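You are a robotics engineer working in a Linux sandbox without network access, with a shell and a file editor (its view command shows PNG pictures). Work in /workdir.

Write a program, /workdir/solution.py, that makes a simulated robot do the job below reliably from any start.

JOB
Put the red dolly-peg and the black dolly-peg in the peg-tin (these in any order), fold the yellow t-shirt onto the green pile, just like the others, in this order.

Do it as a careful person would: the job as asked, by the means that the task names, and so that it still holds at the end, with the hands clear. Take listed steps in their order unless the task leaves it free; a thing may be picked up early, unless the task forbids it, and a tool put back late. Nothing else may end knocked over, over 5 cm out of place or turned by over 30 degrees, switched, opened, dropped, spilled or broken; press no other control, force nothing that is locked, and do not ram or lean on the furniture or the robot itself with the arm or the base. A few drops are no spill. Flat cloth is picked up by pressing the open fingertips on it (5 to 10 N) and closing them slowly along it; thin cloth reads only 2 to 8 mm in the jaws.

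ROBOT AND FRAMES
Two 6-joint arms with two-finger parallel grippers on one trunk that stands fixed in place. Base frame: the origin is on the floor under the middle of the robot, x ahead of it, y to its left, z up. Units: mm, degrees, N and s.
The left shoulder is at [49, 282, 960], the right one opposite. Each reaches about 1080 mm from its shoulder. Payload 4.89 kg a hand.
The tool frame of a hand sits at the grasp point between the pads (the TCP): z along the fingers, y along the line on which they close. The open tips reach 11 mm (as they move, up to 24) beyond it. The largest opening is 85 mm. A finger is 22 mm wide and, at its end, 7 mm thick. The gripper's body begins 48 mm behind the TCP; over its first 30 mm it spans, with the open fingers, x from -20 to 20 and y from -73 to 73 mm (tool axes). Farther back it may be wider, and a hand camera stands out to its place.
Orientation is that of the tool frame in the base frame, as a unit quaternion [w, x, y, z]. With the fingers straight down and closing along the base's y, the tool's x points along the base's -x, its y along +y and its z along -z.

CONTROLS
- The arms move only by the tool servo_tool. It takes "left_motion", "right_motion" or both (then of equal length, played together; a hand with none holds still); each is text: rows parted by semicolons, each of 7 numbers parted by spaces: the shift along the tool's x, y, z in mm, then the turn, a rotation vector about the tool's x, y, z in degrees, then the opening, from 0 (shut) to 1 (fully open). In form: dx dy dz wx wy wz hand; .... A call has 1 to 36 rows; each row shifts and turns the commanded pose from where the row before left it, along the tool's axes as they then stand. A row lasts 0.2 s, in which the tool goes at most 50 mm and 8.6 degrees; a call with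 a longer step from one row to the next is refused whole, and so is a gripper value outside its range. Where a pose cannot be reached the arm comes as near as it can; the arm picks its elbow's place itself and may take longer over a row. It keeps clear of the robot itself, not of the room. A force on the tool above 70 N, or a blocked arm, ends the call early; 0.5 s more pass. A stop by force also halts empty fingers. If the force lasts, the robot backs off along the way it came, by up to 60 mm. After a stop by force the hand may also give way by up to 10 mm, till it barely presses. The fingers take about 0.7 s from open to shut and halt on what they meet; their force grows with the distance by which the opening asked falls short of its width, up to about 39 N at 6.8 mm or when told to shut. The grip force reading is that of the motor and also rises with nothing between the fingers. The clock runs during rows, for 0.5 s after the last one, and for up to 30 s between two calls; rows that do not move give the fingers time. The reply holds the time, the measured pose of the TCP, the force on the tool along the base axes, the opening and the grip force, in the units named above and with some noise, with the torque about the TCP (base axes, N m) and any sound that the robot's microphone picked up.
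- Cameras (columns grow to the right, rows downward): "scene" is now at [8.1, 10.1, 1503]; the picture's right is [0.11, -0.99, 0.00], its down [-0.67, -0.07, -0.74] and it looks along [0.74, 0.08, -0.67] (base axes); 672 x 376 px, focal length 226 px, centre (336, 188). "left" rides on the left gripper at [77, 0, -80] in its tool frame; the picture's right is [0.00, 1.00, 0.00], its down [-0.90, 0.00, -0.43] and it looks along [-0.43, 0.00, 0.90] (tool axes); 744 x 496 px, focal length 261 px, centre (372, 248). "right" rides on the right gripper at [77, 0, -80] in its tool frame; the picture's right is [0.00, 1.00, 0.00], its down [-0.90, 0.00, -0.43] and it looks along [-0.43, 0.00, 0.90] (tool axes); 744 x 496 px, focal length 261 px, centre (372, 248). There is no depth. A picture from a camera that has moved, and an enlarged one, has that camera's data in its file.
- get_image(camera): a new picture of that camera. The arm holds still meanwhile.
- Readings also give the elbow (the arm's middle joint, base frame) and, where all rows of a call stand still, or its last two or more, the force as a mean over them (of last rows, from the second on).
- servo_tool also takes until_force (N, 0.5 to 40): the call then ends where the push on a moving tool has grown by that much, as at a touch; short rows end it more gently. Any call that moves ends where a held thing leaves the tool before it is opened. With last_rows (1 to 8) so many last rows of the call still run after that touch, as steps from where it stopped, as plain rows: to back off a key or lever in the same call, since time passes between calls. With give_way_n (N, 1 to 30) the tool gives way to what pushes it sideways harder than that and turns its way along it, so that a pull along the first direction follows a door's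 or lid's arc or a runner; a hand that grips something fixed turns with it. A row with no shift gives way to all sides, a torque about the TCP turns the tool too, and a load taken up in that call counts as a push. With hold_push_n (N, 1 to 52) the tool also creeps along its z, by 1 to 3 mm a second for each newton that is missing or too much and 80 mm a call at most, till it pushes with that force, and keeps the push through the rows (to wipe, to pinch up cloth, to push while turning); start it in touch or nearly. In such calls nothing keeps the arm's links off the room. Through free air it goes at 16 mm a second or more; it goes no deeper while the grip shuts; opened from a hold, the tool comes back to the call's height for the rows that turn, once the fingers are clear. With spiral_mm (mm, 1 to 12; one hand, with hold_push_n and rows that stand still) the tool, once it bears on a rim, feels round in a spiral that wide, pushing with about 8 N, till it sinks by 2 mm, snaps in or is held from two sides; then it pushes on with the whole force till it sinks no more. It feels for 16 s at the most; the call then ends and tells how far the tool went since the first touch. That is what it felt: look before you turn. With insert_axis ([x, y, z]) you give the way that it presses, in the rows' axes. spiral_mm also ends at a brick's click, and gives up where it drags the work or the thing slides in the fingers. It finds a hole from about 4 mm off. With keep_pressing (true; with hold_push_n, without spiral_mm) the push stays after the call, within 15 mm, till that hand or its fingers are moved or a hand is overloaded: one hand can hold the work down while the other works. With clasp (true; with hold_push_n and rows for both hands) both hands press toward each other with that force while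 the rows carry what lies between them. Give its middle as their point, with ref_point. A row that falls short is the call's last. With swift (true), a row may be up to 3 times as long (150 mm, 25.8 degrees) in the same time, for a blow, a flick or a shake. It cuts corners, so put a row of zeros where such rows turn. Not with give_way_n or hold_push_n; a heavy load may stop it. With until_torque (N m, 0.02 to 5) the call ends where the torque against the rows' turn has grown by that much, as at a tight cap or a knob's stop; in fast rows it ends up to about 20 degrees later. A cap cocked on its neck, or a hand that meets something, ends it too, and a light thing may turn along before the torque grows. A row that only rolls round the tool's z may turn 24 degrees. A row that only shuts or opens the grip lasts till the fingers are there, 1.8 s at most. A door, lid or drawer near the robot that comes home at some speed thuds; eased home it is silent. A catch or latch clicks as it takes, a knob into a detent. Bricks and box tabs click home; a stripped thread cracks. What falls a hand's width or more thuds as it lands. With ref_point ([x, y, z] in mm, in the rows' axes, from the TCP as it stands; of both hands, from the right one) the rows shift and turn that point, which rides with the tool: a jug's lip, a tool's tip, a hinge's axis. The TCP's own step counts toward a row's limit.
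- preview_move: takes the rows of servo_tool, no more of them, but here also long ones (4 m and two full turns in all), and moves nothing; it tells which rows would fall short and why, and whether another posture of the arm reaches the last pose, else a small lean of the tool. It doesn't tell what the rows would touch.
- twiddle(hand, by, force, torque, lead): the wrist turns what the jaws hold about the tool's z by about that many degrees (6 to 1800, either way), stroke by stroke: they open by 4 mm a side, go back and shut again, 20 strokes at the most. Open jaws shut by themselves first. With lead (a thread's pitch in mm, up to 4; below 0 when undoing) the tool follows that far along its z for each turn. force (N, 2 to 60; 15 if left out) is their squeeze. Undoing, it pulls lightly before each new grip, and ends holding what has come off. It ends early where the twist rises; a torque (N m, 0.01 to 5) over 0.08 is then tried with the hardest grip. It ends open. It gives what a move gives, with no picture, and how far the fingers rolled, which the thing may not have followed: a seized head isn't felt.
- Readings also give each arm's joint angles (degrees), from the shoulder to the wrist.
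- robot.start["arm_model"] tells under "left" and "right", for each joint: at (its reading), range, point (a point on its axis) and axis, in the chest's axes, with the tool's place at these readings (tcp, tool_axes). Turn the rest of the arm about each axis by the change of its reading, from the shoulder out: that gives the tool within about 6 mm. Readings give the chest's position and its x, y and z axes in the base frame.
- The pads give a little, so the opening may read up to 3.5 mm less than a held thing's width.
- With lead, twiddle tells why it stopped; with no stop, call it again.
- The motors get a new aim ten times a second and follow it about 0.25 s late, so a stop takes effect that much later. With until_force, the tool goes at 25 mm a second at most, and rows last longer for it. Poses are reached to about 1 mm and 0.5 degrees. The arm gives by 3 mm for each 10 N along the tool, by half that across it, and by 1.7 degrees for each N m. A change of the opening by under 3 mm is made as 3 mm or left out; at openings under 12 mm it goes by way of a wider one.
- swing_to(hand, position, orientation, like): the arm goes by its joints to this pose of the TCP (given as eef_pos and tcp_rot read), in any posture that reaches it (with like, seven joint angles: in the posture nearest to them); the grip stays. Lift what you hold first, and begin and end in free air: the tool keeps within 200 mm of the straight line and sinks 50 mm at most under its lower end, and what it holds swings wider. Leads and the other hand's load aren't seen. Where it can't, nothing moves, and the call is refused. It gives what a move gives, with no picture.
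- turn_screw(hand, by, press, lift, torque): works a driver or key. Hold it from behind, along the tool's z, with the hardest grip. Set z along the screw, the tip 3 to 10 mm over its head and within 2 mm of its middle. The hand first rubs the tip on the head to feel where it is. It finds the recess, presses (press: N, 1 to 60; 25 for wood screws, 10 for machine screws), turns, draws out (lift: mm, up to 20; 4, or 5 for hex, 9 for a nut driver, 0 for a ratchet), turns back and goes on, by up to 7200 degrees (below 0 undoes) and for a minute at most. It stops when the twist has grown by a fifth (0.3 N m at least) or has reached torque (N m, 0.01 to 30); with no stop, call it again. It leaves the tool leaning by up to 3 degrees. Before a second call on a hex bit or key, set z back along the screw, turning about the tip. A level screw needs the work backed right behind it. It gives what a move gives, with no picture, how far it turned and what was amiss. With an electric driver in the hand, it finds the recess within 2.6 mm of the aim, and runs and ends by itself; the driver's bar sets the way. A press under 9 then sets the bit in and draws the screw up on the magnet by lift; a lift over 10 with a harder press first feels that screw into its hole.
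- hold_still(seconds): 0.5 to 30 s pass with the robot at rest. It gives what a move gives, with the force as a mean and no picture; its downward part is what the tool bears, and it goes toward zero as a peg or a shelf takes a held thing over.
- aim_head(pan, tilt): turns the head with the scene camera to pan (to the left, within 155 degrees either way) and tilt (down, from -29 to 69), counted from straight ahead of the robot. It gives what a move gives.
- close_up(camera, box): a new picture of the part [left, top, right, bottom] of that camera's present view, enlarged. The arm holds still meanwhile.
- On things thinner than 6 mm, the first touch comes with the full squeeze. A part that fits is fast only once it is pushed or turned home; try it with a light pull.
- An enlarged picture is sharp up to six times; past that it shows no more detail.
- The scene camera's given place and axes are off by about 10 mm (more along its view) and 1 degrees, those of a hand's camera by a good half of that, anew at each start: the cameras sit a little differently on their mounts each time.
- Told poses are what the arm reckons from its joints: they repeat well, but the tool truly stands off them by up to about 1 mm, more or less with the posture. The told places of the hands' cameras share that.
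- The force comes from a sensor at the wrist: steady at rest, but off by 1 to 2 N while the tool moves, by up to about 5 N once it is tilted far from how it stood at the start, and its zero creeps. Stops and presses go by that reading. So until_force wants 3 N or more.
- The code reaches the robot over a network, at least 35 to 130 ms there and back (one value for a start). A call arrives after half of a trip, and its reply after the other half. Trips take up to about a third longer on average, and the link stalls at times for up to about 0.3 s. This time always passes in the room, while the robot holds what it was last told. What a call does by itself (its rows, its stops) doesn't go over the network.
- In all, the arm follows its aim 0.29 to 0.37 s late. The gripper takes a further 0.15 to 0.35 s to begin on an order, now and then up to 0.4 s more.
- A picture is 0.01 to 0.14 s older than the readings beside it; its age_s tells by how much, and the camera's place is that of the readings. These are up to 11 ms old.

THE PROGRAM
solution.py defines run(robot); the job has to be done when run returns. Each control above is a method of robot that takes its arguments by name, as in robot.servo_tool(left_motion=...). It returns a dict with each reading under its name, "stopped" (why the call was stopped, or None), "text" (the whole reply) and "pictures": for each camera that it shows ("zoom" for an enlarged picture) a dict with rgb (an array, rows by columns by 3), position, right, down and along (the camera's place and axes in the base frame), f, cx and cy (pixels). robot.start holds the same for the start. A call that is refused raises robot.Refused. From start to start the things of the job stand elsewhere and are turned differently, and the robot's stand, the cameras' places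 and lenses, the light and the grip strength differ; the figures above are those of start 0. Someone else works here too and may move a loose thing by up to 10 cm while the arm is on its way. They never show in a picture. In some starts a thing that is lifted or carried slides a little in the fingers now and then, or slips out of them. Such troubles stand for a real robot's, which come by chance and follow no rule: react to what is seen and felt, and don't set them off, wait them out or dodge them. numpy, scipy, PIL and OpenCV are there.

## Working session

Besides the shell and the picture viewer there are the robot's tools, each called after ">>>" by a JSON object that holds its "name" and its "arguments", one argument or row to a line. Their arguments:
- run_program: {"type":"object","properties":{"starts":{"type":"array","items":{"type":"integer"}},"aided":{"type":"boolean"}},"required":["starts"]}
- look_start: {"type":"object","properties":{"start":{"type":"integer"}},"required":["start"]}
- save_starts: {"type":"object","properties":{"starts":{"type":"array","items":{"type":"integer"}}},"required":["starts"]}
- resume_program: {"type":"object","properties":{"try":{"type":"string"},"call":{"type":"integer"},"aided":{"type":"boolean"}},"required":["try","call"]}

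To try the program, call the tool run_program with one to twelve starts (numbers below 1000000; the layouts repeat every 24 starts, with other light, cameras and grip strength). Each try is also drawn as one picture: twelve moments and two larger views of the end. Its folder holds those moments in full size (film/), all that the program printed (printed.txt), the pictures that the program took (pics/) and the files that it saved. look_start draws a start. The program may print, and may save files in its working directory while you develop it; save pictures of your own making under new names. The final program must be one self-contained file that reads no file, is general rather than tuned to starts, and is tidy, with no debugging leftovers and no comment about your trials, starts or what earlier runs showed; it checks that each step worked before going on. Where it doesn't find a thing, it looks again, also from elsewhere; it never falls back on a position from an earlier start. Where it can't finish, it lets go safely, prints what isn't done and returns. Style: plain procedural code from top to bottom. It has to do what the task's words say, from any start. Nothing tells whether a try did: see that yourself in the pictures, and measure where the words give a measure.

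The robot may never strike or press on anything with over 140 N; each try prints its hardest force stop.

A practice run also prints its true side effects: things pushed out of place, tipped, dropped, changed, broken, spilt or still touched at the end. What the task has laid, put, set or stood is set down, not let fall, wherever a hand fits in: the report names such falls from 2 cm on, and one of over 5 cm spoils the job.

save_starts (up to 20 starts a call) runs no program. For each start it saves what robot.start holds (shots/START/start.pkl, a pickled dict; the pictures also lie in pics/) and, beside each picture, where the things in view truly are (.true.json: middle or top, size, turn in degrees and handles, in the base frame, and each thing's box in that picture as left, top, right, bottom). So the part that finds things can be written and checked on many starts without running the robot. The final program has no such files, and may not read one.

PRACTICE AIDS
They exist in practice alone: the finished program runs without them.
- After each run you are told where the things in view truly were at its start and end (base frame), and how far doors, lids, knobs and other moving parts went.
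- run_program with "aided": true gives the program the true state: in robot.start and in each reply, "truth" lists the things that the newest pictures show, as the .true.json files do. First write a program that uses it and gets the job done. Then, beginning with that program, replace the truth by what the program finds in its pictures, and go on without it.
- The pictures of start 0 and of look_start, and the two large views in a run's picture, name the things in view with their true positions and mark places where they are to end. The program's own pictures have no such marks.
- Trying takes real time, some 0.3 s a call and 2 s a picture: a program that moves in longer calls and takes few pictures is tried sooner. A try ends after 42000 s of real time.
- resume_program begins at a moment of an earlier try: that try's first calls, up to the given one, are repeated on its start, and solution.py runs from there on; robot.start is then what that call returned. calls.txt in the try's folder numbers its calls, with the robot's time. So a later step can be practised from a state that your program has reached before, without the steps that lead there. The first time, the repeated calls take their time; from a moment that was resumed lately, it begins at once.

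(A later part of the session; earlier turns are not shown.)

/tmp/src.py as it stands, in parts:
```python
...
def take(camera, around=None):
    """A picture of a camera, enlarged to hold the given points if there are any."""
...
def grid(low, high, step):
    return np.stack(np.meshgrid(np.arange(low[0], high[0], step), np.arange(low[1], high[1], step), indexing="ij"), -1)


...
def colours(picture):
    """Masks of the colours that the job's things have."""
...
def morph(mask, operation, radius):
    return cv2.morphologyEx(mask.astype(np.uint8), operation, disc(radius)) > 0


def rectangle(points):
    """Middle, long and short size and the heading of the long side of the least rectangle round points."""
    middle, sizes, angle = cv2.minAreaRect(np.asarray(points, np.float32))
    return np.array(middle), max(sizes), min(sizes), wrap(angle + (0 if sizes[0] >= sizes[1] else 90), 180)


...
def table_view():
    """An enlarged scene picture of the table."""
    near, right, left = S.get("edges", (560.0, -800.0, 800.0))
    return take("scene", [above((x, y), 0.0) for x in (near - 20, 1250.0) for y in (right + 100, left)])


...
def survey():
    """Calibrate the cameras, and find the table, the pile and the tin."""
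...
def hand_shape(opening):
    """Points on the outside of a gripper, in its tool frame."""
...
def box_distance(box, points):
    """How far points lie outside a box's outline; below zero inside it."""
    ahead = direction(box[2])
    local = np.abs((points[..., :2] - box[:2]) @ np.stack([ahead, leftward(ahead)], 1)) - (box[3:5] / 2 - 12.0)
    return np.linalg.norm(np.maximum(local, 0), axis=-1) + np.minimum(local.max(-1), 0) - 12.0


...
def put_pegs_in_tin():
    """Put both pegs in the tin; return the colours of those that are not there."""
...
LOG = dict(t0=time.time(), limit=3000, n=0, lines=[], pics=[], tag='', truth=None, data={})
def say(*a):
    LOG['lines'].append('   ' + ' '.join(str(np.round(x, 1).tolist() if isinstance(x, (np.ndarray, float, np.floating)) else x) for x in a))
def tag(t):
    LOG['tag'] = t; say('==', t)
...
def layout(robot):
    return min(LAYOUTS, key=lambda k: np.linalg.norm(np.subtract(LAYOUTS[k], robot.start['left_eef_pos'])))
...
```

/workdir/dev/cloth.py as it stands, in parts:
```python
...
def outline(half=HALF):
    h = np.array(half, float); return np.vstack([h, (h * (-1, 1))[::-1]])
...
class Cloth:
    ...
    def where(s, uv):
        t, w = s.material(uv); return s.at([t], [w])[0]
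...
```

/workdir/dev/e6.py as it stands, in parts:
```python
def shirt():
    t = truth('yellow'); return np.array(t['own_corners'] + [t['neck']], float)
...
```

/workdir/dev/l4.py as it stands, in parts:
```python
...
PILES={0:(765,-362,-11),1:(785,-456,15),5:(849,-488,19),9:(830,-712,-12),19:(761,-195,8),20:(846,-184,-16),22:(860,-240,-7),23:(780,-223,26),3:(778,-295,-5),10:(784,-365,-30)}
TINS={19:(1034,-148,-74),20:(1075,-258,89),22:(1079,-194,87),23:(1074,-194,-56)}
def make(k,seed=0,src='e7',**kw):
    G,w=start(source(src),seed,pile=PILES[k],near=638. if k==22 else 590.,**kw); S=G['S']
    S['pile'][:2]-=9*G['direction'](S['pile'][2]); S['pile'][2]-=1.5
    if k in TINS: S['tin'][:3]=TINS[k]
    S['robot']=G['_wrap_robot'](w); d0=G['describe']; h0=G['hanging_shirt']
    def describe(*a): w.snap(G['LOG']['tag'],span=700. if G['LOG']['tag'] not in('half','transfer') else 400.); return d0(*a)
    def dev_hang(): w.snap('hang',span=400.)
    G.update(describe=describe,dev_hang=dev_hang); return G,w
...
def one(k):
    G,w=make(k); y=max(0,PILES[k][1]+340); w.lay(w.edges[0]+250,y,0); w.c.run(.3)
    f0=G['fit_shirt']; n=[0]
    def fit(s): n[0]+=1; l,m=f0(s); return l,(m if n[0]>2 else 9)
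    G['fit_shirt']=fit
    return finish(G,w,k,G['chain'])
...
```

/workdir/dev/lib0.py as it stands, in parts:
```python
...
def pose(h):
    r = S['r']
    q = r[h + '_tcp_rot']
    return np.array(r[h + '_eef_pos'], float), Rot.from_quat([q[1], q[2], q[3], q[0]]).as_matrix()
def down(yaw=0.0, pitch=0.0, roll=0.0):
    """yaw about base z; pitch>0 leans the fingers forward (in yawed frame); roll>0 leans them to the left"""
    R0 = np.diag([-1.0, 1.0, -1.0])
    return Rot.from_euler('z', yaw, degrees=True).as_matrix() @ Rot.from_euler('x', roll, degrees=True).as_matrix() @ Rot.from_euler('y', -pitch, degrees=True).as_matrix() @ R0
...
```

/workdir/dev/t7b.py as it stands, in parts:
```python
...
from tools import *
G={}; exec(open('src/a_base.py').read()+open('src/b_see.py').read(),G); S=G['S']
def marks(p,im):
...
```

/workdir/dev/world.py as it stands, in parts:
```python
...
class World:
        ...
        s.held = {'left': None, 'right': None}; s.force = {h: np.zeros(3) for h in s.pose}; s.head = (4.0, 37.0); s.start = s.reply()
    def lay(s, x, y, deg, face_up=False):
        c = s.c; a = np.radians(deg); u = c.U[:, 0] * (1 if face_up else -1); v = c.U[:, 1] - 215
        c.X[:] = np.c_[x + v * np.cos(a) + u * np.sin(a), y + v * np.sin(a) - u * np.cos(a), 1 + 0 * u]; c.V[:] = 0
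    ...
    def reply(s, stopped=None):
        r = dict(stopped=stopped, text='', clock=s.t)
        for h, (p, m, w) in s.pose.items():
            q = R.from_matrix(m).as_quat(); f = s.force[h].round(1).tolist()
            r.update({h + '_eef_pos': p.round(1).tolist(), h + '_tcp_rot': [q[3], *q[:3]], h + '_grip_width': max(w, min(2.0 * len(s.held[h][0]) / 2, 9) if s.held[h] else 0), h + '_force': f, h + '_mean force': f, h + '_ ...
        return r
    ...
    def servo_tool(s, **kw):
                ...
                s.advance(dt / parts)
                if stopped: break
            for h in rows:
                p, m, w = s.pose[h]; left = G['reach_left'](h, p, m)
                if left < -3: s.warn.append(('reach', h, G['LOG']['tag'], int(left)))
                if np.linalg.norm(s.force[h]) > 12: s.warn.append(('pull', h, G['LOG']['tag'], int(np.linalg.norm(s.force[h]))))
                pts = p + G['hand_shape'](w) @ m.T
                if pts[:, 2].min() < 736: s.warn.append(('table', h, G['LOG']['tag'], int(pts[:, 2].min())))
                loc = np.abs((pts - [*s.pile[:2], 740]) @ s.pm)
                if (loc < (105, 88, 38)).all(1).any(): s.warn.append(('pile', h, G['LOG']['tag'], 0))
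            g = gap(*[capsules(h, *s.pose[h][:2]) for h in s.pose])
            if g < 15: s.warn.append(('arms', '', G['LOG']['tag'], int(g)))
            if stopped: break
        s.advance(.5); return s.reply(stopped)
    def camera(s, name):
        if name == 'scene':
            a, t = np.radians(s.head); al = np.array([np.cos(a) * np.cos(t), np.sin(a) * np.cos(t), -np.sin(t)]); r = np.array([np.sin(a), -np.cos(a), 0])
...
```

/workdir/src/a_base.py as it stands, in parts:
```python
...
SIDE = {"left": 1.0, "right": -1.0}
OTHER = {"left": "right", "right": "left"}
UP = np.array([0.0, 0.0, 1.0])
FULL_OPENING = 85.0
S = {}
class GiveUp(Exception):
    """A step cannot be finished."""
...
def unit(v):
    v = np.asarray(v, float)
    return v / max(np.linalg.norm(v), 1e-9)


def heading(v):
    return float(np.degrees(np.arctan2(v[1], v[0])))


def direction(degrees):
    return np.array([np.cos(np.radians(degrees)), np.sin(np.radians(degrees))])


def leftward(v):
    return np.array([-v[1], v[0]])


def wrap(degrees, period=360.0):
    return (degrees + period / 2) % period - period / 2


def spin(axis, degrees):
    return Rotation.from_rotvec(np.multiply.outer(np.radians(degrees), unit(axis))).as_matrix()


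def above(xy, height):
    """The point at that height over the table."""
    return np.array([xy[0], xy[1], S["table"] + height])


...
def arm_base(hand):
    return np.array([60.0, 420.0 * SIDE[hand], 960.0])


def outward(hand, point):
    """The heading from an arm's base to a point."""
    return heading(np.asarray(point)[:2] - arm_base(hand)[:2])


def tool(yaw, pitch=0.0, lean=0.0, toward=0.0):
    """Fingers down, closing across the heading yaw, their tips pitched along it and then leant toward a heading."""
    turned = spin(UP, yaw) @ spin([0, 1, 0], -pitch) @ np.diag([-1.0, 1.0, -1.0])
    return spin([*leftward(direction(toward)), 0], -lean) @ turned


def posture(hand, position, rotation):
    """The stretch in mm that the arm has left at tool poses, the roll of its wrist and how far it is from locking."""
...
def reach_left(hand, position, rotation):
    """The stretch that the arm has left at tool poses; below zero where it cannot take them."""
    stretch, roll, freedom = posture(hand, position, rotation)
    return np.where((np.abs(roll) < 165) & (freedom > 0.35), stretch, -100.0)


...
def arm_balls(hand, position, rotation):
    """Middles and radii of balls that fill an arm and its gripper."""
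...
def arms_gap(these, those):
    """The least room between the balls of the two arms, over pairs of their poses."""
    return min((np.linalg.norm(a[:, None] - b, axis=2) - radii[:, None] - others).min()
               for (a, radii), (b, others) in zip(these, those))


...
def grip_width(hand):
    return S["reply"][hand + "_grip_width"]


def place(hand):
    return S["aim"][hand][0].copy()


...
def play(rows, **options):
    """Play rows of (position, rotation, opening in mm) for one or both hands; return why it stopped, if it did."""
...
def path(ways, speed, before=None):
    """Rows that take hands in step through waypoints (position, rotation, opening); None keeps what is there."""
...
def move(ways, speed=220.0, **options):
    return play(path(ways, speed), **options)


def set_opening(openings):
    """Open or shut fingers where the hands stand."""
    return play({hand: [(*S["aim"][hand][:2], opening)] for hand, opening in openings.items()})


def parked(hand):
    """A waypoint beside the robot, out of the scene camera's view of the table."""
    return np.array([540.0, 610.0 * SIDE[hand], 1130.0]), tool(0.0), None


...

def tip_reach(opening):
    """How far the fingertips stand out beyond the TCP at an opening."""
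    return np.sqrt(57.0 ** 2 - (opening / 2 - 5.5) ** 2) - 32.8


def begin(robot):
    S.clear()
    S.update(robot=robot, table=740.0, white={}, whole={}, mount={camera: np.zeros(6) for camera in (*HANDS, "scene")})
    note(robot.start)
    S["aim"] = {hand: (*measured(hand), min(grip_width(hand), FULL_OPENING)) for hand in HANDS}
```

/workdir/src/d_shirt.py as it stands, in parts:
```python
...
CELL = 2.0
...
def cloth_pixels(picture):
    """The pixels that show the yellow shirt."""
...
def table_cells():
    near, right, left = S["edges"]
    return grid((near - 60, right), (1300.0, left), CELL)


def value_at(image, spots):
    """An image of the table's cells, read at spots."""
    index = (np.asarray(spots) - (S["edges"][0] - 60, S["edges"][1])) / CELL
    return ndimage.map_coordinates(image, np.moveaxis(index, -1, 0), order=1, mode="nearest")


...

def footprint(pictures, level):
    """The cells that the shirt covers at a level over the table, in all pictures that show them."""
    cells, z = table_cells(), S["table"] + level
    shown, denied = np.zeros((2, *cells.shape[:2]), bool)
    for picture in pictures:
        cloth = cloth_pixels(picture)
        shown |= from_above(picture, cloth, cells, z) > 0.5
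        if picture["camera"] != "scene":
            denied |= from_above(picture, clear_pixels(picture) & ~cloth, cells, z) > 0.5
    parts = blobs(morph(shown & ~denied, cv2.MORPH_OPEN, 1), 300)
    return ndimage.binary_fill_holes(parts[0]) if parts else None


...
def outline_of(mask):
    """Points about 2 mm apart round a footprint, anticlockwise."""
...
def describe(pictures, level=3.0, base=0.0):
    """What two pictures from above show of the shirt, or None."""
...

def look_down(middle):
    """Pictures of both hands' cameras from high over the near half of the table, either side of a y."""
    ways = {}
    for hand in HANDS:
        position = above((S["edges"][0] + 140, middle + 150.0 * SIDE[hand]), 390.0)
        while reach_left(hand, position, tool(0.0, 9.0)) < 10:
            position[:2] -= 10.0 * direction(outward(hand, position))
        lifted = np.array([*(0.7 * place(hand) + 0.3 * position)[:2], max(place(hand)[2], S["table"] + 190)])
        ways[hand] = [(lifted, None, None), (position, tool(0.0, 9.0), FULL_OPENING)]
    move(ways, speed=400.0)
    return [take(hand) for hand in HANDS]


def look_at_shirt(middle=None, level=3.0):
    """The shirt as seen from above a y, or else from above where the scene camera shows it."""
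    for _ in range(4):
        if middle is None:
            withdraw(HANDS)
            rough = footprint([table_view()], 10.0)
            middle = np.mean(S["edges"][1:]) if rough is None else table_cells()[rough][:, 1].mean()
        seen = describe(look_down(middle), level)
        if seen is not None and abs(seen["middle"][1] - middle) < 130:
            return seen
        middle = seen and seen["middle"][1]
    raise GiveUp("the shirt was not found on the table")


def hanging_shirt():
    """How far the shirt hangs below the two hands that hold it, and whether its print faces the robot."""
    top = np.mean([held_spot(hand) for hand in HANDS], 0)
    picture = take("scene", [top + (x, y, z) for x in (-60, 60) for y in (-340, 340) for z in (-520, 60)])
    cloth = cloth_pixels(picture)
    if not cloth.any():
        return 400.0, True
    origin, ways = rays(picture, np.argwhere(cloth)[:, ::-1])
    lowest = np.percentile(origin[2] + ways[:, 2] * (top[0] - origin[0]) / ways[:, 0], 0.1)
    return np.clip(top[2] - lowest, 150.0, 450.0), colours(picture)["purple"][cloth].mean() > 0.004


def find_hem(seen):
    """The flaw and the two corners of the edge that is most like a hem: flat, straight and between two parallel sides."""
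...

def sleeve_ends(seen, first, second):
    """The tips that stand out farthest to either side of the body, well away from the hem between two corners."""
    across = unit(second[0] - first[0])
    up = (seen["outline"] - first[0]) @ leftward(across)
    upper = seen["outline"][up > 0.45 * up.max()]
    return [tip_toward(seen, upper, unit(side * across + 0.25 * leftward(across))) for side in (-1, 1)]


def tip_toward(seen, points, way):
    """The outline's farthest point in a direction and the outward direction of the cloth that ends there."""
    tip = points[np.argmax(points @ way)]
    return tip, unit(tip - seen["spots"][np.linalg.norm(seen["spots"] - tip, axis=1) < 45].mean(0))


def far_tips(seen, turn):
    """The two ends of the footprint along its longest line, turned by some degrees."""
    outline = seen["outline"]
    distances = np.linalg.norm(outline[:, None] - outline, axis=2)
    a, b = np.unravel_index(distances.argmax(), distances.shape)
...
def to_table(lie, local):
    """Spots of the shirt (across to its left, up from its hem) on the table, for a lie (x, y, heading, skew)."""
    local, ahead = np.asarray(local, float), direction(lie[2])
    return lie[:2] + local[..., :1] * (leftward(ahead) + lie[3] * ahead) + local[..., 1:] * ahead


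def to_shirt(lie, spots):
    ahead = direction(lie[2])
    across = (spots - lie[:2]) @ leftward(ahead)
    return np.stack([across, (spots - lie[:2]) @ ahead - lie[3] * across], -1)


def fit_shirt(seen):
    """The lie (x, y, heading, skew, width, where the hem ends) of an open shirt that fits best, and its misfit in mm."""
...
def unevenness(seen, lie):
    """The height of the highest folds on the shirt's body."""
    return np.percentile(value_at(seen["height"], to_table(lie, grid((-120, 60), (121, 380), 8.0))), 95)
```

```bash
cd /workdir && cp src/e_cloth.py dev/old3_e_cloth.py && cp src/f_fold.py dev/old3_f_fold.py && python - <<'EOF'
s=open('src/a_base.py').read()
a=s.index('def tip_reach')
s=s[:a]+'''def travel(goals):
    """Bring the hands through free air to a waypoint each, one after the other where the arms would meet."""
    stay = dict.fromkeys(HANDS, (None, None, None))
    for attempt in range(3):
        lifted = {}
        for hand in HANDS:
            rise = max(S["table"] + 170.0 - place(hand)[2], 0.0)
            lifted[hand] = (place(hand) + [*-0.3 * rise * direction(outward(hand, place(hand))), rise], None, None)
        orders = [[goals]] + [[{hand: goals[hand]}, goals] for hand in HANDS]
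        orders += [[{hand: parked(hand)}, {hand: parked(hand), OTHER[hand]: goals[OTHER[hand]]}, goals] for hand in HANDS]
        best = -np.inf, None
        for order in orders[3 * (attempt > 0):]:
            rows = path({hand: [lifted[hand]] + [{**stay, **step}[hand] for step in order] for hand in HANDS}, 400.0)
            gap = arms_gap(*([arm_balls(hand, *row[:2]) for row in rows[hand][min(2, len(rows[hand]) - 1):]] for hand in HANDS))
            best = max(best, (gap, rows), key=lambda pair: pair[0])
            if gap > 16:
                break
        if not play(best[1]):
            return
    raise GiveUp("an arm is held up")


'''+s[a:]
open('src/a_base.py','w').write(s)

s=open('src/d_shirt.py').read()
s=s.replace('''def footprint(pictures, level):
    """The cells that the shirt covers at a level over the table, in all pictures that show them."""''','''def footprint(pictures, level, pixels=cloth_pixels):
    """The cells that the shirt, or another thing's pixels, cover at a level over the table in all pictures that show them."""''')
s=s.replace("        cloth = cloth_pixels(picture)\n        shown |=","        cloth = pixels(picture)\n        shown |=")
a=s.index('def look_down'); b=s.index('def hanging_shirt')
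s=s[:a]+'''def look_down(middle):
    """Pictures of both hands' cameras from high over the near half of the table, either side of a y."""
    goals = {}
    for hand in HANDS:
        position = above((S["edges"][0] + 140, middle + 150.0 * SIDE[hand]), 390.0)
        while reach_left(hand, position, tool(0.0, 9.0)) < 10:
            position[:2] -= 10.0 * direction(outward(hand, position))
        goals[hand] = position, tool(0.0, 9.0), FULL_OPENING
    travel(goals)
    return [take(hand) for hand in HANDS]


def look_at_shirt(middle=None, level=3.0, base=0.0):
    """The shirt as seen from above a y, or else from above where the scene camera shows it."""
    for _ in range(4):
        if middle is None:
            travel({hand: parked(hand) for hand in HANDS})
            rough = footprint([table_view()], 10.0)
            middle = np.mean(S["edges"][1:]) if rough is None else table_cells()[rough][:, 1].mean()
        seen = describe(look_down(middle), level, base)
        if seen is not None and abs(seen["middle"][1] - middle) < 130:
            return seen
        middle = seen and seen["middle"][1]
    raise GiveUp("the shirt was not found on the table")


'''+s[b:]
a=s.index('def sleeve_ends'); b=s.index('def tip_toward')
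s=s[:a]+'''def sleeve_ends(seen, first, second):
    """The tips that stand out farthest to either side of the body, well away from the hem between two spots."""
    across = unit(second - first)
    up = (seen["outline"] - first) @ leftward(across)
    upper = seen["outline"][up >= min(0.45 * up.max(), up.max())]
    return [tip_toward(seen, upper, unit(side * across + 0.25 * leftward(across))) for side in (-1, 1)]


def trailing_tips(seen, ahead):
    """Of a shirt that was laid out in a direction, the tip that hung lowest and the held end that is farther from it."""
    lowest = tip_toward(seen, seen["outline"], -ahead)
    along = seen["outline"] @ ahead
    leading = seen["outline"][along > along.max() - 0.35 * np.ptp(along)]
    ends = [tip_toward(seen, leading, unit(side * leftward(ahead) + 0.3 * ahead)) for side in (-1, 1)]
    return [lowest, max(ends, key=lambda end: np.linalg.norm(end[0] - lowest[0]))]


'''+s[b:]
open('src/d_shirt.py','w').write(s)
EOF
cat > src/e_cloth.py <<'EOF'


# ---------------------------------------------------------------- handling cloth

P = dict(opening=30.0, hem_open=33.0, hem_inset=26.0, squeeze=False, spread=False, relax=8.0, side_half=97.0, length=226.0,
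         mode="V", grab_in=12.0, grab_open=44.0, grab_end=26.0, end_lean=50.0, taut=2.0, over=55.0)


def tips_at(spot, height, rotation, opening):
    """The tool pose whose lowest point stands at a height, with the fingertips over a spot."""
    position = above(spot, 0.0) - tip_reach(opening) * rotation[..., 2]
    position[..., 2] = S["table"] + height - (rotation[..., 2, :] @ hand_shape(opening).T).min(-1)
    return position, rotation, opening


def carried(hand, spot, height, rotation):
    """A waypoint with the shut fingertips over a spot, leant outward from a rotation as far as the arm's reach asks."""
    leant = spin([*leftward(direction(outward(hand, spot))), 0], -np.arange(0.0, 84.0, 2.0)) @ rotation
    position = tips_at(spot, height, leant, 26.0)[0]
    k = np.argmax(np.minimum(reach_left(hand, position, leant), 14.0))
    return position[k], leant[k], 0.0


def possible(hand, pose, boxes=("pile", "tin")):
    """Whether the arm reaches a pose, with its gripper clear of the pile and the tin."""
    points = pose[0] + hand_shape(max(pose[2], 26.0)) @ pose[1].T
    return reach_left(hand, *pose[:2]) > 5 and not any(
        ((box_distance(S[box], points) < 10) & (points[:, 2] < S["table"] + S[box][5] + 1.5)).any() for box in boxes)


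def ground(spot):
    """The height over the table of what lies under the cloth at a spot."""
    return S["pile"][5] + 2.0 if box_distance(S["pile"], spot) < 0 else 0.0


def stop(spot, height, turn=0.0, tilt=(0.0, 0.0)):
    """A stop on a hand's way: it has turned by some degrees there, and its fingers point aside by a vector of degrees."""
    return spot, height, turn, np.asarray(tilt)


def job(spot, closing, stops, weight=0.3, upright=False):
    """A pinch at a spot, best closing along a heading, and the stops through which it is carried."""
    return dict(spot=spot, closing=closing, stops=stops, weight=weight, upright=upright)


def stances(hand, task):
    """The ways (cost, yaw, pitch, share of the tilts) in which a hand reaches a job's spot with both fingertips level."""
    offset, pitch = grid((-180, -35), (180, 36), 5.0).reshape(-1, 2).T
    yaw = wrap(offset + task["closing"])
    rotation = tool(yaw, pitch)
    low, high = (tips_at(task["spot"], ground(task["spot"]) + height, rotation, 30.0)[0] for height in (0.0, 70.0))
    fits = np.minimum(reach_left(hand, low, rotation), reach_left(hand, high, rotation)) > 8
    cost = (np.abs(pitch) + task["weight"] * np.abs(wrap(offset + 90, 180))
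            + 0.3 * np.maximum(np.abs(posture(hand, low, rotation)[1]) - 100, 0))
    best = {}
    for k in np.argsort(cost):
        if fits[k]:
            best.setdefault((round(offset[k] / 22.5), round(pitch[k] / 15)), (cost[k], yaw[k], pitch[k]))
    shares = (1.0, 0.6, 0.2) if task["stops"][-1][3].any() else (1.0,)
    return [(way[0] + 25.0 * (1 - share), *way[1:], share) for way in best.values() for share in shares]


def route(hand, task, yaw, pitch, share):
    """A hand's way of doing a job, or None if the arm cannot go it."""
    rotation, stops = tool(yaw, pitch), task["stops"]
    pitches = np.linspace(pitch, 0.0 if task["upright"] else pitch, len(stops))
    wanted = [tool(yaw + turn, kept, share * np.linalg.norm(tilt), heading(tilt)) for (_, _, turn, tilt), kept in zip(stops, pitches)]
    way = [carried(hand, spot, height, best) for (spot, height, _, _), best in zip(stops, wanted)]
    poses = [tips_at(task["spot"], ground(task["spot"]), rotation, 30.0)] + way
    if not all(possible(hand, pose) for pose in poses) or np.abs(np.diff([posture(hand, *pose[:2])[1] for pose in poses])).max() > 150:
        return None
    return dict(spot=task["spot"], yaw=yaw, rotation=rotation, way=way, balls=[arm_balls(hand, *pose[:2]) for pose in poses],
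                lean=max(np.degrees(Rotation.from_matrix(pose[1] @ best.T).magnitude()) for pose, best in zip(way, wanted)))


def plan_hands(tasks):
    """The cost and the routes of the best way in which hands do their jobs together, or (inf, None)."""
    routes = {}
    options = [[(hand, way) for way in stances(hand, task)] for hand, task in tasks.items()]
    for choice in sorted(itertools.product(*options), key=lambda choice: sum(way[0] for _, way in choice))[:4000]:
        for hand, way in choice:
            if (hand, way) not in routes:
                routes[hand, way] = route(hand, tasks[hand], *way[1:])
        plan = {option[0]: routes[option] for option in choice}
        if all(plan.values()) and (len(plan) == 1 or arms_gap(*(plan[hand]["balls"] for hand in HANDS)) > 18):
            return sum(way[0] + 0.3 * plan[hand]["lean"] + 0.1 * np.linalg.norm(plan[hand]["spot"] - arm_base(hand)[:2])
                       for hand, way in choice), plan
    return np.inf, None


def cheapest(plans):
    return min(plans, key=lambda pair: pair[0], default=(np.inf, None))


def plan_jobs(*jobs):
    """Share one or two jobs between the hands in the best way."""
    return cheapest(plan_hands(dict(zip(hands, jobs))) for hands in (HANDS, HANDS[::-1]))


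def holds_cloth(hand):
    return S["aim"][hand][2] < 1 and grip_width(hand) > 0.9


def held_spot(hand):
    position, rotation = S["aim"][hand][:2]
    return position + 22.0 * rotation[:, 2]


def through(*steps):
    return {hand: [step[hand] for step in steps] for hand in steps[0]}


def pinch(plan, opening, thickness=0.0, least=2.4):
    """Press the open fingertips on the cloth and close them along it, anew and wider where a hand gets too little."""
    def poses(height, width):
        return {hand: tips_at(plan[hand]["spot"], ground(plan[hand]["spot"]) + thickness + height, plan[hand]["rotation"], width)
                for hand in hands}

    hands = list(plan)
    travel({**{hand: parked(hand) for hand in HANDS}, **poses(70.0, opening)})
    for wide in (opening, opening + 10.0):
        rows = path(poses(9.0, wide), 130.0)
        steps = [poses(height, wide) for height in (4.0, 1.0, -0.5)]
        steps += [poses(0.2 if k % 2 == 0 else -0.5, width) for k, width in enumerate((0.8 * wide, 0.6 * wide, 13.0, 0, 0, 0, 0))]
        play({hand: rows[hand] + [step[hand] for step in steps] for hand in hands})
        hands = [hand for hand in hands if not holds_cloth(hand) or grip_width(hand) < least]
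        if not hands or wide > opening:
            break
        play(through(poses(3.0, wide), poses(9.0, wide + 10.0), poses(9.0, wide + 10.0)))
    weak = [hand for hand in plan if holds_cloth(hand) and S["reply"][hand + "_finger_force"] < 15]
    if P["squeeze"] and weak:
        play({hand: [(*S["aim"][hand][:2], width) for width in (max(grip_width(hand), 3.5) + P["squeeze"] - 1, 0.0)] for hand in weak})
    return all(holds_cloth(hand) for hand in plan)


def let_go(rows, opening=28.0):
    """Play rows for the hands, then open the fingers and draw them back out of the cloth; tell whether that went as meant."""
    ends = {hand: rows[hand][-1] for hand in rows}
    stopped = play({hand: rows[hand] + [(position - back * unit(rotation[:, 2] - 0.3 * UP), rotation, opening)
                                        for back in (0.0, 12.0, 40.0, 70.0)]
                    for hand, (position, rotation, _) in ends.items()})
    if stopped:
        set_down()
    return not stopped


def set_down():
    """Lay down whatever cloth the hands still hold: in place if it is low, else drawn out over the free table by one hand."""
    holding = [hand for hand in HANDS if holds_cloth(hand)]
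    if holding and held_spot(holding[0])[2] > S["table"] + 140:
        hand, other = holding[0], OTHER[holding[0]]
        set_opening({other: 40.0})
        move({other: [(place(other) + [*-60 * direction(outward(other, place(other))), 40], None, None), parked(other)]}, 400.0)
        upright = tool(outward(hand, place(hand)))
        middle, way = np.array([S["edges"][0] + 170, work_middle() + 50]), np.array([0.0, SIDE[hand]])
        move({hand: [carried(hand, middle + along * way, height, upright)
                     for along, height in ((-120, 480.0), (-120, 400.0), (60, 170.0), (240, 20.0))]})
    elif holding:
        move({hand: carried(hand, held_spot(hand)[:2], ground(held_spot(hand)) + 15.0, S["aim"][hand][1]) for hand in holding})
    set_opening({hand: max(S["aim"][hand][2], 34.0) for hand in HANDS})


def carry(plan, opening, thickness=0.0, speed=170.0):
    """Pinch, go the planned routes and let go; tell whether that went as planned."""
    if not (plan and pinch(plan, opening, thickness, 0.0)):
        set_down()
        return False
    return let_go(path({hand: plan[hand]["way"] for hand in plan}, speed))


# ---------------------------------------------------------------- spreading the shirt

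def work_middle():
    """The y at which the shirt is spread and folded."""
    return float(np.clip(S["pile"][1] + 410.0, 0.0, 150.0))


def drag_near(seen):
    """Draw the whole shirt over the table to where both hands reach it."""
    shift = np.array([S["edges"][0] + 170, work_middle()]) - seen["middle"]
    depth = value_at(seen["inside"], seen["spots"])
    spots = seen["spots"][(depth >= min(18, depth.max())) & (np.abs(box_distance(S["pile"], seen["spots"])) > 20)]
    closing = heading(far_tips(seen, 0.0)[0][1]) + 90
    for lead in (0.0, 0.25, 0.5, 1.0) if len(seen["spots"]) * CELL ** 2 < 50000 else (1.0, 0.5, 0.0):
        spot = spots[np.linalg.norm(spots - seen["middle"] - lead * shift, axis=1).argmin()]
        height = 14.0 + (S["pile"][5] + 20) * (box_distance(S["pile"], np.linspace(spot, spot + shift, 12)).min() < 50)
        plan = plan_jobs(job(spot, closing, [stop(spot, height), stop(spot + shift, height)]))[1]
        if plan:
            return carry(plan, 45.0, 3.0)
    raise GiveUp("the shirt lies out of reach")


def plan_hold(tips, inset, by_hem, swapped=False):
    """Plan to pinch two tips of the shirt and to lift it up between the hands, which face the robot side by side."""
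    plans = []
    for left, right in (tips, tips[::-1]):
        spots = dict(left=left[0] - inset * left[1], right=right[0] - inset * right[1])
        start, span = (spots["left"] + spots["right"]) / 2, spots["left"] - spots["right"]
        turn, apart = wrap(90 - heading(span)), np.linalg.norm(span) - 4
        if abs(turn) > 115 or (swapped and turn > -45):
            continue
        shift = np.array([S["edges"][0] + 130, work_middle()]) - start
        tasks = {}
        for hand, tip in zip(HANDS, (left, right)):
            stops = [stop(start + share * shift + SIDE[hand] * apart / 2 * direction(heading(span) + share * turn),
                          55 + 415 * share, share * turn) for share in (0.0, 0.25, 0.5, 0.75, 1.0)]
            tasks[hand] = job(spots[hand], heading(tip[1]) if by_hem else heading(span) + 90, stops, upright=True)
        plans.append(plan_hands(tasks))
    return cheapest(plans)


def both(middle, height, apart, line):
    """Waypoints that hold the shirt out along a heading (from the right hand to the left), each hand turned with it."""
    ways = {}
    for hand in HANDS:
        spot = middle + SIDE[hand] * apart / 2 * direction(line)
        ways[hand] = carried(hand, spot, height, tool(np.clip(line + S["twist"][hand], *outward(hand, spot) + np.array([-145, 145]))))
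    return ways


def hold_up(plan):
    """Lift the pinched shirt between the hands and pull it taut; return how far apart they are, or None if it slips."""
    if move({hand: plan[hand]["way"] for hand in HANDS}, speed=300.0) or not all(map(holds_cloth, HANDS)):
        return None
    S["twist"] = {hand: heading(-S["aim"][hand][1][:, 0]) - 90 for hand in HANDS}
    middle = (held_spot("left") + held_spot("right"))[:2] / 2
    apart = np.linalg.norm(held_spot("left") - held_spot("right"))
    play(through(*[both(middle, 470.0, wide, 90.0) for wide in np.arange(apart + 10, max(apart + 20, 540.0), 10.0)]), until_force=3.2)
    return np.linalg.norm(held_spot("left") - held_spot("right")) - P["relax"] if all(map(holds_cloth, HANDS)) else None


def laying_way(end, way, apart, length):
    """Waypoints that lower the held shirt till it touches and draw it out along a heading, to end at a spot."""
    ahead, line = direction(way), wrap(way, 180) + 90
    stops = [(length + 25, length + 25), (length - 5, length - 10)]
    stops += [(share * length, 6 + share * (length - 16)) for share in (0.75, 0.5, 0.25, 0.1, 0.0)]
    middle = (held_spot("left") + held_spot("right"))[:2] / 2
    turning = [both(middle + share * (end - stops[0][0] * ahead - middle), 470.0, apart, 90 + share * (line - 90))
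               for share in ((0.33, 0.67) if abs(line - 90) > 35 else ())]
    return through(*turning, *[both(end - behind * ahead, height, apart, line) for behind, height in stops])


def plan_laying(apart, length, ways, outline, margin):
    """Where the hands end and their heading on the way there, so that an outline (behind, aside) lies free and in reach."""
    near, _, left = S["edges"]
    ends = grid((near + 10, max(S["pile"][1] + 140, -200)), (1100.0, left - 100), 10.0).reshape(-1, 1, 2)
    choices = []
    for way in ways:
        ahead, across = direction(way), direction(wrap(way, 180) + 90)
        points = ends - outline[:, :1] * ahead + outline[:, 1:] * across
        room = np.min([box_distance(S["pile"], points) - 15, box_distance(S["tin"], points) - 15,
                       points[..., 0] - near - margin, left - 10 - points[..., 1]], 0).min(1)
        far = np.max([np.linalg.norm(ends[:, 0] - back * ahead + SIDE[hand] * apart / 2 * across - arm_base(hand)[:2], axis=1)
                      for hand in HANDS for back in (0.0, length + 25)], 0)
        cost = far + 0.5 * abs(wrap(way, 180)) - 3 * np.minimum(room, 0) + 20 * np.maximum(far - 1058, 0)
        choices += [(cost[k], ends[k, 0], way) for k in np.argsort(cost)[:40]]
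    for _, end, way in sorted(choices, key=lambda choice: choice[0]):
        poses = laying_way(end, way, apart, length)
        if (all(possible(hand, pose) for hand in HANDS for pose in poses[hand])
                and arms_gap(*([arm_balls(hand, *pose[:2]) for pose in poses[hand]] for hand in HANDS)) > 18):
            return end, way
    return None


def lay_out(apart, by_hem):
    """Lay the held shirt out; return where the hands ended and their heading, or None.

    Hanging by its hem with its front to the robot, it is laid face down. With its back to the robot it is laid sideways,
    so that the hands can change corners."""
    length, print_shows = hanging_shirt()
    ways, margin = np.arange(-30.0, 31.0, 7.5), np.clip(415.0 - length, 10.0, 30.0)
    half = [(behind, max(apart / 2 + 25, 200) if behind < 100 else 200) for behind in np.linspace(-15, length, 7)]
    if by_hem and print_shows:
        ways, margin = ways + 180, 14.0
        half = [(-12, 160), (100, 160), (220, 160), (235, 205), (300, 210), (350, 180), (length + 15, 55)]
    elif by_hem:
        ways, margin, half = [-89.0], 25.0, [(behind, 160) for behind in (-12, 200, length)]
    plan = plan_laying(apart, length, ways, np.array([(behind, aside * k) for behind, aside in half for k in (-1, 0, 1)]), margin)
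    say('lay', plan, apart, length, print_shows)
    if plan is None:
        set_down()
        return None
    rows = path(laying_way(*plan, apart, length), 230.0)
    if by_hem and P["spread"]:
        for hand in HANDS:
            position, rotation, _ = rows[hand][-1]
            rows[hand] += [(position - drop * UP, rotation, width) for drop, width in ((4, 0), (6, 0), (6.7, 16), (6, 28), (6.7, 34))]
    return plan if let_go(rows, 34.0 if by_hem and P["spread"] else 28.0) else None


def next_hold(seen, held, laid, rounds):
    """The name of the next hold and the two tips that it takes, after a hold that was laid out or after none."""
    flaw, *hem = find_hem(seen)
    say('flaw', flaw)
    if flaw < 5.0 and (held == "sleeves" or (held == "hem" and abs(laid[1]) < 120)):
        return "hem", hem
    if flaw < 8.5:
        return "sleeves", sleeve_ends(seen, hem[0][0], hem[1][0])
    if held == "hem":
        return "sleeves", sleeve_ends(seen, laid[0], laid[0] + leftward(direction(laid[1])))
    if held and rounds % 4 != 3:
        return "sleeves", trailing_tips(seen, direction(laid[1]))
    return "tips", far_tips(seen, 70.0 * bool(held))


def spread_shirt():
    """Lift the shirt by two tips, by its sleeves and by its hem in turn, till it lies flat; return what is seen and its lie."""
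    held, laid, tries = None, None, 0
    for rounds in range(20):
        seen = look_at_shirt(laid and laid[0][1] - 200 * direction(laid[1])[1])
        lie, misfit = fit_shirt(seen)
        say('fit', lie, misfit, unevenness(seen, lie), len(seen["print"]))
        if (misfit < min(2.2 + 0.5 * tries, 3.5) and unevenness(seen, lie) < min(11 + 2 * tries, 16)
                and len(seen["print"]) < 60 and abs(wrap(lie[2])) < 45):
            return seen, lie
        step, tips = next_hold(seen, held, laid, rounds)
        by_hem = step == "hem"
        cost, plan = plan_hold(tips, P["hem_inset"] if by_hem else 20.0, by_hem, by_hem and held == "hem")
        for inset in () if by_hem or not held else (40.0, 65.0):
            plan = plan or plan_hold(tips, inset, False)[1]
        tag(step); say('cost', cost, np.array([tip[0] for tip in tips]), plan and {h: (r['spot'].round().tolist(), round(r['yaw']), round(r['lean'])) for h, r in plan.items()})
        astray = np.linalg.norm(seen["middle"] - (S["edges"][0] + 170, work_middle()))
        if (plan is None and astray > 70) or (not held and cost > 215 and astray > 150):
            drag_near(seen)
            held = laid = None
            continue
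        for turn in (30.0, -30.0, 60.0, -60.0, 90.0):
            if plan is None:
                step, by_hem, plan = "tips", False, plan_hold(far_tips(seen, turn), 20.0, False)[1]
        apart = hold_up(plan) if plan and pinch(plan, P["hem_open"] if by_hem else 32.0) else None
        if apart is None:
            set_down()
        laid = apart and lay_out(apart, by_hem)
        held = laid and step
        tries += by_hem
    raise GiveUp("the shirt could not be spread out")
EOF
cat > src/f_fold.py <<'EOF'


# ---------------------------------------------------------------- sliding the pile

def look_at_pile(covered=False):
    """Find the pile anew from above; where it is covered, the shirt on it counts as a part of it."""
    def pixels(picture):
        green = morph(colours(picture)["green"] | (covered & cloth_pixels(picture)), cv2.MORPH_CLOSE, 2)
        return ndimage.binary_fill_holes(green)

    pile = S["pile"].copy()
    for middle in pile[1] + np.array([0.0, 200.0, -200.0]):
        mask = footprint(look_down(middle), pile[5] - 4.0, pixels)
        if mask is not None and mask.sum() * CELL ** 2 > 0.8 * pile[3] * pile[4]:
            pile[:2], length, width, turn = rectangle(outline_of(mask))
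            pile[2] += wrap(turn - pile[2], 90)
            pile[3:5] = pile[3:5] if covered else (length, width)
            S["pile"] = pile
            say('pile', pile, [(t['centre'], t['yaw']) for t in LOG['truth'] or [] if 'folded' in t['name']])
            return pile
    raise GiveUp("the pile was not found")


def push_pile(shift, turn):
    """Push the pile with two fingertips low on one of its sides, as nearly by a shift and a turn as that side allows."""
    pile = S["pile"]
    turn = np.clip(turn, -np.linalg.norm(shift) / 6, np.linalg.norm(shift) / 6)
    quarters = round(wrap(heading(shift) - pile[2] - turn / 2) / 90)
    inward = pile[2] + 90 * quarters
    slant = np.clip(wrap(heading(shift) - inward - turn / 2), -26.0, 26.0)
    way = direction(inward + turn / 2 + slant)
    depth, side = pile[3:5][::-1 if quarters % 2 else 1] / 2
    aside = np.clip(-depth * np.tan(np.radians(slant)) - depth ** 2 * np.radians(turn) / (shift @ way), 62 - side, side - 62)
    stations = [(0.0, 22.0, 110.0), (0.0, 22.0, 4.0)] + [(share, 0.0, 4.0) for share in (0.0, 0.25, 0.5, 0.75, 1.0)]
    stations += [(1.0, 20.0, 8.0), (1.0, 25.0, 110.0)]
    for hand, pitch, flip in itertools.product(HANDS[::-1], (22.0, 10.0), (1, -1)):
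        poses = []
        for share, gap, height in stations:
            facing = direction(inward + share * turn)
            spot = pile[:2] + share * (shift @ way) * way - (depth + 11.0 + gap) * facing + aside * leftward(facing)
            poses.append(tips_at(spot, height, tool(heading(flip * facing), flip * pitch), FULL_OPENING))
        if all(possible(hand, pose, ["tin"]) for pose in poses):
            say('push', hand, pitch, flip, shift, turn, slant, aside)
            travel({hand: poses[0], OTHER[hand]: parked(OTHER[hand])})
            move({hand: poses[1:]}, speed=130.0)
            S["pile"] = pile + [*(shift @ way) * way, turn, 0, 0, 0]
            return True
    return False


def slide_pile(goal, tolerance, covered=False):
    """Slide the pile to a goal (x, y, heading); tell whether it stands there."""
    for pushes in range(5):
        pile = look_at_pile(covered)
        S.setdefault("home", pile)
        if np.linalg.norm(goal[:2] - pile[:2]) < tolerance:
            return True
        if pushes == 4 or not push_pile(goal[:2] - pile[:2], wrap(goal[2] - pile[2])):
            return False


def make_room():
    """Slide the pile aside if it stands where the shirt is to be spread."""
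    pile = S["pile"]
    if pile[1] > -330:
        y = max(-430.0, S["edges"][1] + 160)
        slide_pile(np.array([min(pile[0], S["edges"][0] + 200), y, pile[2]]), 60.0)


def fetch_pile(y):
    """Slide the pile to a y near the table's edge, where both hands reach it, and turn it as square as the way allows."""
    home = S.get("home", S["pile"])
    spot = np.array([S["edges"][0] + 150, y])
    most = np.linalg.norm(spot - home[:2]) / 6
    return slide_pile(np.array([*spot, home[2] - np.clip(home[2], -most, most)]), 35.0)


# ---------------------------------------------------------------- folding the shirt

def fold_job(spot, target, closing, pull=None):
    """The job that turns cloth over from a spot to a target, after pulling it and the target along if a pull is given."""
    way = [] if pull is None else [(spot + 0.2 * pull, 22.0), (spot + pull, 22.0)]
    start, span = spot if pull is None else spot + pull, target - spot
    peak = max(0.45 * np.linalg.norm(span) - 12.0, 28.0)
    way += [(start + share * span, 12.0 + rise * peak)
            for share, rise in ((0.06, 0.2), (0.25, 0.6), (0.5, 1.0), (0.75, 0.6), (0.92, 0.25), (1.0, 0.0))]
    return job(spot, closing, [stop(*at, 0.0, -50.0 * (k + 1) / len(way) * unit(span)) for k, at in enumerate(way)], 0.5)


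def spot_toward(seen, lie, way, low, high, depth):
    """The spot at a depth inside the outline and in a band of the shirt's length that lies farthest along a way of the shirt."""
    spots = seen["spots"][value_at(seen["inside"], seen["spots"]) >= depth]
    local = to_shirt(lie, spots)
    return spots[np.argmax(np.where((local[:, 1] > low) & (local[:, 1] < high), local @ way, -np.inf))]


def fold_side(seen, lie, side):
    """Turn one side of the shirt, with its sleeve, over onto its back."""
    jobs = []
    for spot in (spot_toward(seen, lie, (side, -1.0), -20, 120, 17.0), spot_toward(seen, lie, (side, 0.6), 270, 345, 17.0)):
        across, up = to_shirt(lie, spot)
        jobs.append(fold_job(spot, to_table(lie, (2 * side * P["side_half"] - across, up)), lie[2] + 90))
    cost, plan = plan_jobs(*jobs)
    say('side', side, cost, plan and {h: (r['spot'].round().tolist(), round(r['yaw']), round(r['lean'])) for h, r in plan.items()})
    return carry(plan, P["opening"])


def side_edges(seen, lie, ups):
    """How far the outline reaches to the shirt's right and left at places along its length."""
    local = to_shirt(lie, seen["outline"])
    bands = [local[np.abs(local[:, 1] - up) < 6, 0] for up in ups]
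    return np.array([(band.min(), band.max()) if len(band) else (0.0, 0.0) for band in bands])


def fold_in_half(seen, lie):
    """Pull the narrow strip nearer by its hem, and lay the hem over onto its collar end."""
    local = to_shirt(lie, seen["outline"])
    hem, top = np.percentile(local[np.abs(local[:, 0]) < 70, 1], (15, 100))
    near, far = side_edges(seen, lie, (hem + 35, top - 70)).mean(1)
    up = hem + 22.0
    goal = 2 * (top - P["length"] - 21.0) - up
    back = (to_table(lie, (far, top - P["length"]))[0] - S["edges"][0] - 60.0) / direction(lie[2])[0]
    cost, plan = plan_jobs(*[fold_job(to_table(lie, (near + across, up)), to_table(lie, (far + across, goal)), lie[2],
                                      -back * direction(lie[2])) for across in (-64.0, 64.0)])
    say('half', hem, top, near, far, back, cost, plan and {h: (r['spot'].round().tolist(), round(r['yaw']), round(r['lean'])) for h, r in plan.items()})
    return carry(plan, P["opening"] + 4.0, 1.5)


def measure_packet(seen, turn):
    """The lie of a folded shirt whose heading is about the given one: (x, y of its fold, heading, 0, length, width)."""
    for _ in range(2):
        lie = np.array([*seen["middle"], turn, 0.0])
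        ups = np.arange(-70.0, 61.0, 10.0)
        edges = side_edges(seen, lie, ups)
        slope, centre = np.polyfit(ups, edges.mean(1), 1)
        turn += np.degrees(np.arctan(slope))
    local = to_shirt(lie, seen["outline"]) - (centre, 0.0)
    start = np.median(local[(np.abs(local[:, 0]) < 60) & (local[:, 1] < 0), 1])
    return np.array([*to_table(lie, (centre, start)), turn, 0.0, local[:, 1].max() - start, np.diff(edges).mean()])


def plan_relaying(packet, goal, turn_over, edge="fold", slide=False):
    """Plan to lift the packet by one edge with both hands and to draw it down into the lie of a goal."""
    length, width = packet[4:6]
    if edge == "fold":
        local = np.array([(k * (width / 2 - P["grab_end"]), P["grab_in"]) for k in (-1, 1)] + [(0.0, -1.0)])
    else:
        local = np.array([(P["grab_in"] - width / 2, up) for up in (P["grab_end"], length - 62.0)] + [(-1.0, 0.0)])
    hang = (length if edge == "fold" else width) - P["grab_in"] - 6.0
    starts, ends = to_table(packet, local), to_table(goal, local * (-1.0 if turn_over else 1.0, 1.0))
    out, ahead = starts[2] - packet[:2], ends[2] - goal[:2]
    start, end = starts[:2].mean(0), ends[:2].mean(0) - 2.0 * ahead
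    turn = wrap(heading(ends[0] - ends[1]) - heading(starts[0] - starts[1]))
    low, base = ground(start - 60 * out), ground(end - 60 * ahead)
    top = hang + S["pile"][5] + 25.0
    lifted, over = start - 0.35 * hang * out, end - (hang + P["over"]) * ahead
    way = [(start - 0.02 * hang * out, low + 30.0, 0.0, 0.0), (start - 0.2 * hang * out, low + 0.5 * hang, 0.0, 0.0)]
    way += [(lifted + share * (over - lifted), top, share, 0.0) for share in (0.0, 0.25, 0.5, 0.75, 1.0)]
    way += [(end - (hang - 5.0) * ahead, base + hang - 35.0, 1.0, 0.0)]
    way += [(end - (hang - (hang - 30.0) * np.cos(angle)) * ahead, base + 8.0 + 0.85 * (hang - 30.0) * np.sin(angle), 1.0, np.cos(angle))
            for angle in np.radians((68.0, 48.0, 28.0, 10.0))]
    way += [(end, base + 3.0, 1.0, 1.0)]
    if slide:
        pivot, last = start - 0.5 * hang * out, end - 0.5 * hang * ahead
        way = [(pivot + share * (last - pivot) + 0.5 * hang * direction(heading(out) + share * turn), height, share, lean)
               for share, height, lean in ((0, 10, 0.3), (0.02, slide, 0.6), (0.25, slide, 0.7), (0.5, slide, 0.7), (0.75, slide, 0.7), (0.96, slide, 0.8), (1, 3, 1))]
    jobs = []
    for spot in starts[:2]:
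        arm, far = heading(spot - start), np.linalg.norm(spot - start) + P["taut"]
        jobs.append(job(spot, heading(out), [stop(at + far * direction(arm + share * turn), height, share * turn,
                                                  -lean * P["end_lean"] * (direction(heading(out) + share * turn) if slide else ahead)) for at, height, share, lean in way], 1.0))
    cost, plan = plan_jobs(*jobs)
    say('relay', packet, goal, turn, cost, plan and {h: (r['spot'].round().tolist(), round(r['yaw']), round(r['lean'])) for h, r in plan.items()})
    return cost, plan


def relay(plan):
    if not (plan and pinch(plan, P["grab_open"], 2.0, 0.0)):
        set_down()
        return False
    if len(plan["left"]["way"]) > 8:
        if move({hand: plan[hand]["way"][:7] for hand in plan}, speed=160.0):
            set_down()
            return False
        dev_hang()
        return let_go(path({hand: plan[hand]["way"][7:] for hand in plan}, 130.0), 34.0)
    return let_go(path({hand: plan[hand]["way"] for hand in plan}, 130.0), 34.0)


def place_on_pile(packet):
    """The lie in which a packet sits in the middle of the pile."""
    pile = S["pile"]
    return np.array([*(pile[:2] - packet[4] / 2 * direction(pile[2])), pile[2], 0.0])
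EOF
cat > dev/e9.py <<'EOF'
def dev_hang():
    top = (held_spot('right') + held_spot('left')) / 2; take('scene', [top + (x, y, z) for x in (-100, 100) for y in (-200, 200) for z in (-300, 60)]); take('left')
def main(robot):
    k = layout(robot); LOG['limit'] = 7000
    P.update(VARIANTS.get(k, {}))
    begin(robot); survey()
    left = put_pegs_in_tin()
    say('edges', np.array(S['edges']), 'tin', S['tin'], 'pile', S['pile'], 'left over', left, P)
    if left: print('left over', left)
    chain()
def look_packet(y, turn, base=0.0):
    seen = look_at_shirt(y, 14.0, base); packet = measure_packet(seen, turn); say('packet', packet)
    print(LOG['tag'], packet[4:].round(), end='; '); return packet
def chain():
    tag('room'); make_room()
    tag('heap'); seen, lie = spread_shirt(); LOG['data']['lie'] = lie
    for side in (1, -1):
        tag('side%d' % side); ok = fold_side(seen, lie, side)
        seen = look_at_shirt(seen['middle'][1], 8.0); say(ok, side_edges(seen, lie, (50, 130, 210, 290, 370)).T)
    tag('half'); ok = fold_in_half(seen, lie); packet = look_packet(seen['middle'][1], lie[2])
    if P['mode'] == 'X':
        tag('fetch'); fetch_pile(packet[1] - 250)
        tag('transfer'); relay(plan_relaying(packet, place_on_pile(packet), True, 'side')[1])
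    else:
        tag('turn'); slide = P.get('slide', False); mid = to_table(packet, (0, 110))
        goal = np.array([mid[0] - 10, mid[1] - 100, 90.0, 0.0]) if slide else np.array([S['edges'][0] + 150, 20.0, 90.0, 0.0])
        relay(plan_relaying(packet, goal, False, slide=slide)[1]); packet = look_packet(goal[1] + 110, 90.0)
        tag('fetch'); fetch_pile(packet[1] - 190)
        tag('transfer'); relay(plan_relaying(packet, place_on_pile(packet), True)[1])
    packet = look_packet(S['pile'][1], S['pile'][2], S['pile'][5] + 2); pile = np.array([*S['pile'][:3], 0])
    say('final', to_shirt(pile, packet[:2]), packet[2] - pile[2], packet[4:]); print('at', to_shirt(pile, packet[:2]).round(), round(packet[2] - pile[2]))
    take('scene', [above(S['pile'][:2] + (x, y), 40.0) for x in (-170, 170) for y in (-170, 170)])
    tag('home'); print(slide_pile(S['home'], 20.0, True), (S['pile'] - S['home'])[:3].round())
    travel({hand: parked(hand) for hand in HANDS}); take('scene', [above(S['pile'][:2] + (x, y), 40.0) for x in (-170, 170) for y in (-170, 170)])
VARIANTS = {0: dict(mode='X'),
 1: dict(mode='V', squeeze=1.0),
 3: dict(mode='V', slide=25.0, squeeze=3.0),
 5: dict(mode='X', spread=True, squeeze=1.0, grab_in=6.0, grab_open=36.0),
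 9: dict(mode='V', spread=True, squeeze=3.0, grab_in=5.0, grab_open=34.0, grab_end=20.0),
 10: dict(mode='V', slide=70.0, end_lean=30.0),
 13: dict(mode='V', grab_in=18.0, grab_open=56.0, end_lean=65.0, taut=6.0),
 19: dict(mode='X', end_lean=30.0, taut=6.0),
 20: dict(mode='V', taut=6.0, over=30.0, grab_end=34.0),
 22: dict(mode='V', spread=True)}
EOF
python - <<'EOF'
s=open('dev/world.py').read()
s=s.replace("""                loc = np.abs((pts - [*s.pile[:2], 740]) @ s.pm)
                if (loc < (105, 88, 38)).all(1).any(): s.warn.append(('pile', h, G['LOG']['tag'], 0))""","""                loc = np.abs((pts - [*s.pile[:2], 740]) @ s.pm)
                if w > 80 and pts[:, 2].min() < 748:
                    turn = np.degrees(np.arctan2(m[1, 1], m[0, 1]))
                    if s.pushed is not None: s.shove(s.pushed[0], p, (turn - s.pushed[1] + 180) % 360 - 180)
                    s.pushed = (p.copy(), turn) if (loc < (110, 93, 38)).all(1).any() else None
                    if s.pushed is not None and s.pushed0 is None: s.pushed0 = 1
                elif (loc < (105, 88, 38)).all(1).any(): s.warn.append(('pile', h, G['LOG']['tag'], 0))
                elif w > 80 and h == 'right': s.pushed = None""")
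s=s.replace("    def lay(s, x, y","""    pushed = pushed0 = None
    def shove(s, a, b, turn):
        if (b - a)[:2] @ (s.pile[:2] - a[:2]) < 0: return
        r = R.from_euler('z', turn, degrees=True).as_matrix(); on = (np.abs((s.c.X - [*s.pile[:2], 0]) @ s.pm)[:, :2] < (130, 110)).all(1).mean() > .7
        if on: s.c.X[:] = (s.c.X - [*a[:2], 0]) @ r.T + [*b[:2], 0]
        s.pile = np.array([*(b[:2] + r[:2, :2] @ (s.pile[:2] - a[:2])), s.pile[2] + turn]); s.pm = r @ s.pm; s.c.e['BOX'][:, :3] = [[*s.pile[:2], 33], s.pm[:, 0], s.pm[:, 1]]
    def lay(s, x, y""")
s=s.replace("min(2.0 * len(s.held[h][0]) / 2, 9)","min(1.5 + len(s.held[h][0]), 9)")
open('dev/world.py','w').write(s)
s=open('dev/l4.py').read()
s=s.replace("src='e7'","src='e9'").replace("('half','transfer')","('half','transfer','turn')").replace("G,w=make(k); y=max(0,PILES[k][1]+340)","G,w=make(k); G['P'].update(G['VARIANTS'].get(k,{})); y=max(0,PILES[k][1]+370)")
open('dev/l4.py','w').write(s)
EOF
time python dev/l4.py 0 1 3 20
```

```text
half [231. 189.]; turn [237. 220.]; transfer [243. 213.]; at [ -12. -157.] 7
False [-82. 247. -11.]
1 real 64 active 101 x 45 [('reach', 'left', 'half'), ('reach', 'right', 'half'), ('reach', 'right', 'turn')]
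(most recent call last):
  File "/workdir/dev/l4.py", line 15, in finish
    try: f()
         ~^^
  File "/tmp/src.py", line 1627, in chain
    tag('heap'); seen, lie = spread_shirt(); LOG['data']['lie'] = lie
                             ~~~~~~~~~~~~^^
  File "/tmp/src.py", line 1371, in spread_shirt
    raise GiveUp("the shirt could not be spread out")
GiveUp: the shirt could not be spread out

0 real 96 active 211 x 0 []
half [228. 168.]; turn [225. 191.]; transfer [184. 149.]; at [297. -79.] 6
True [-10. -14.   1.]
3 real 57 active 84 x 20 [('reach', 'left', 'half'), ('reach', 'right', 'half')]
half [246. 177.]; turn [267. 181.]; transfer [197. 203.]; at [ 277. -298.] 7
False [-119.  323.   18.]
20 real 61 active 90 x 475 [('arms', '', 'side1'), ('arms', '', 'turn'), ('reach', 'left', 'half')]
real	2m37.475s
user	4m37.042s
sys	0m0.521s
```

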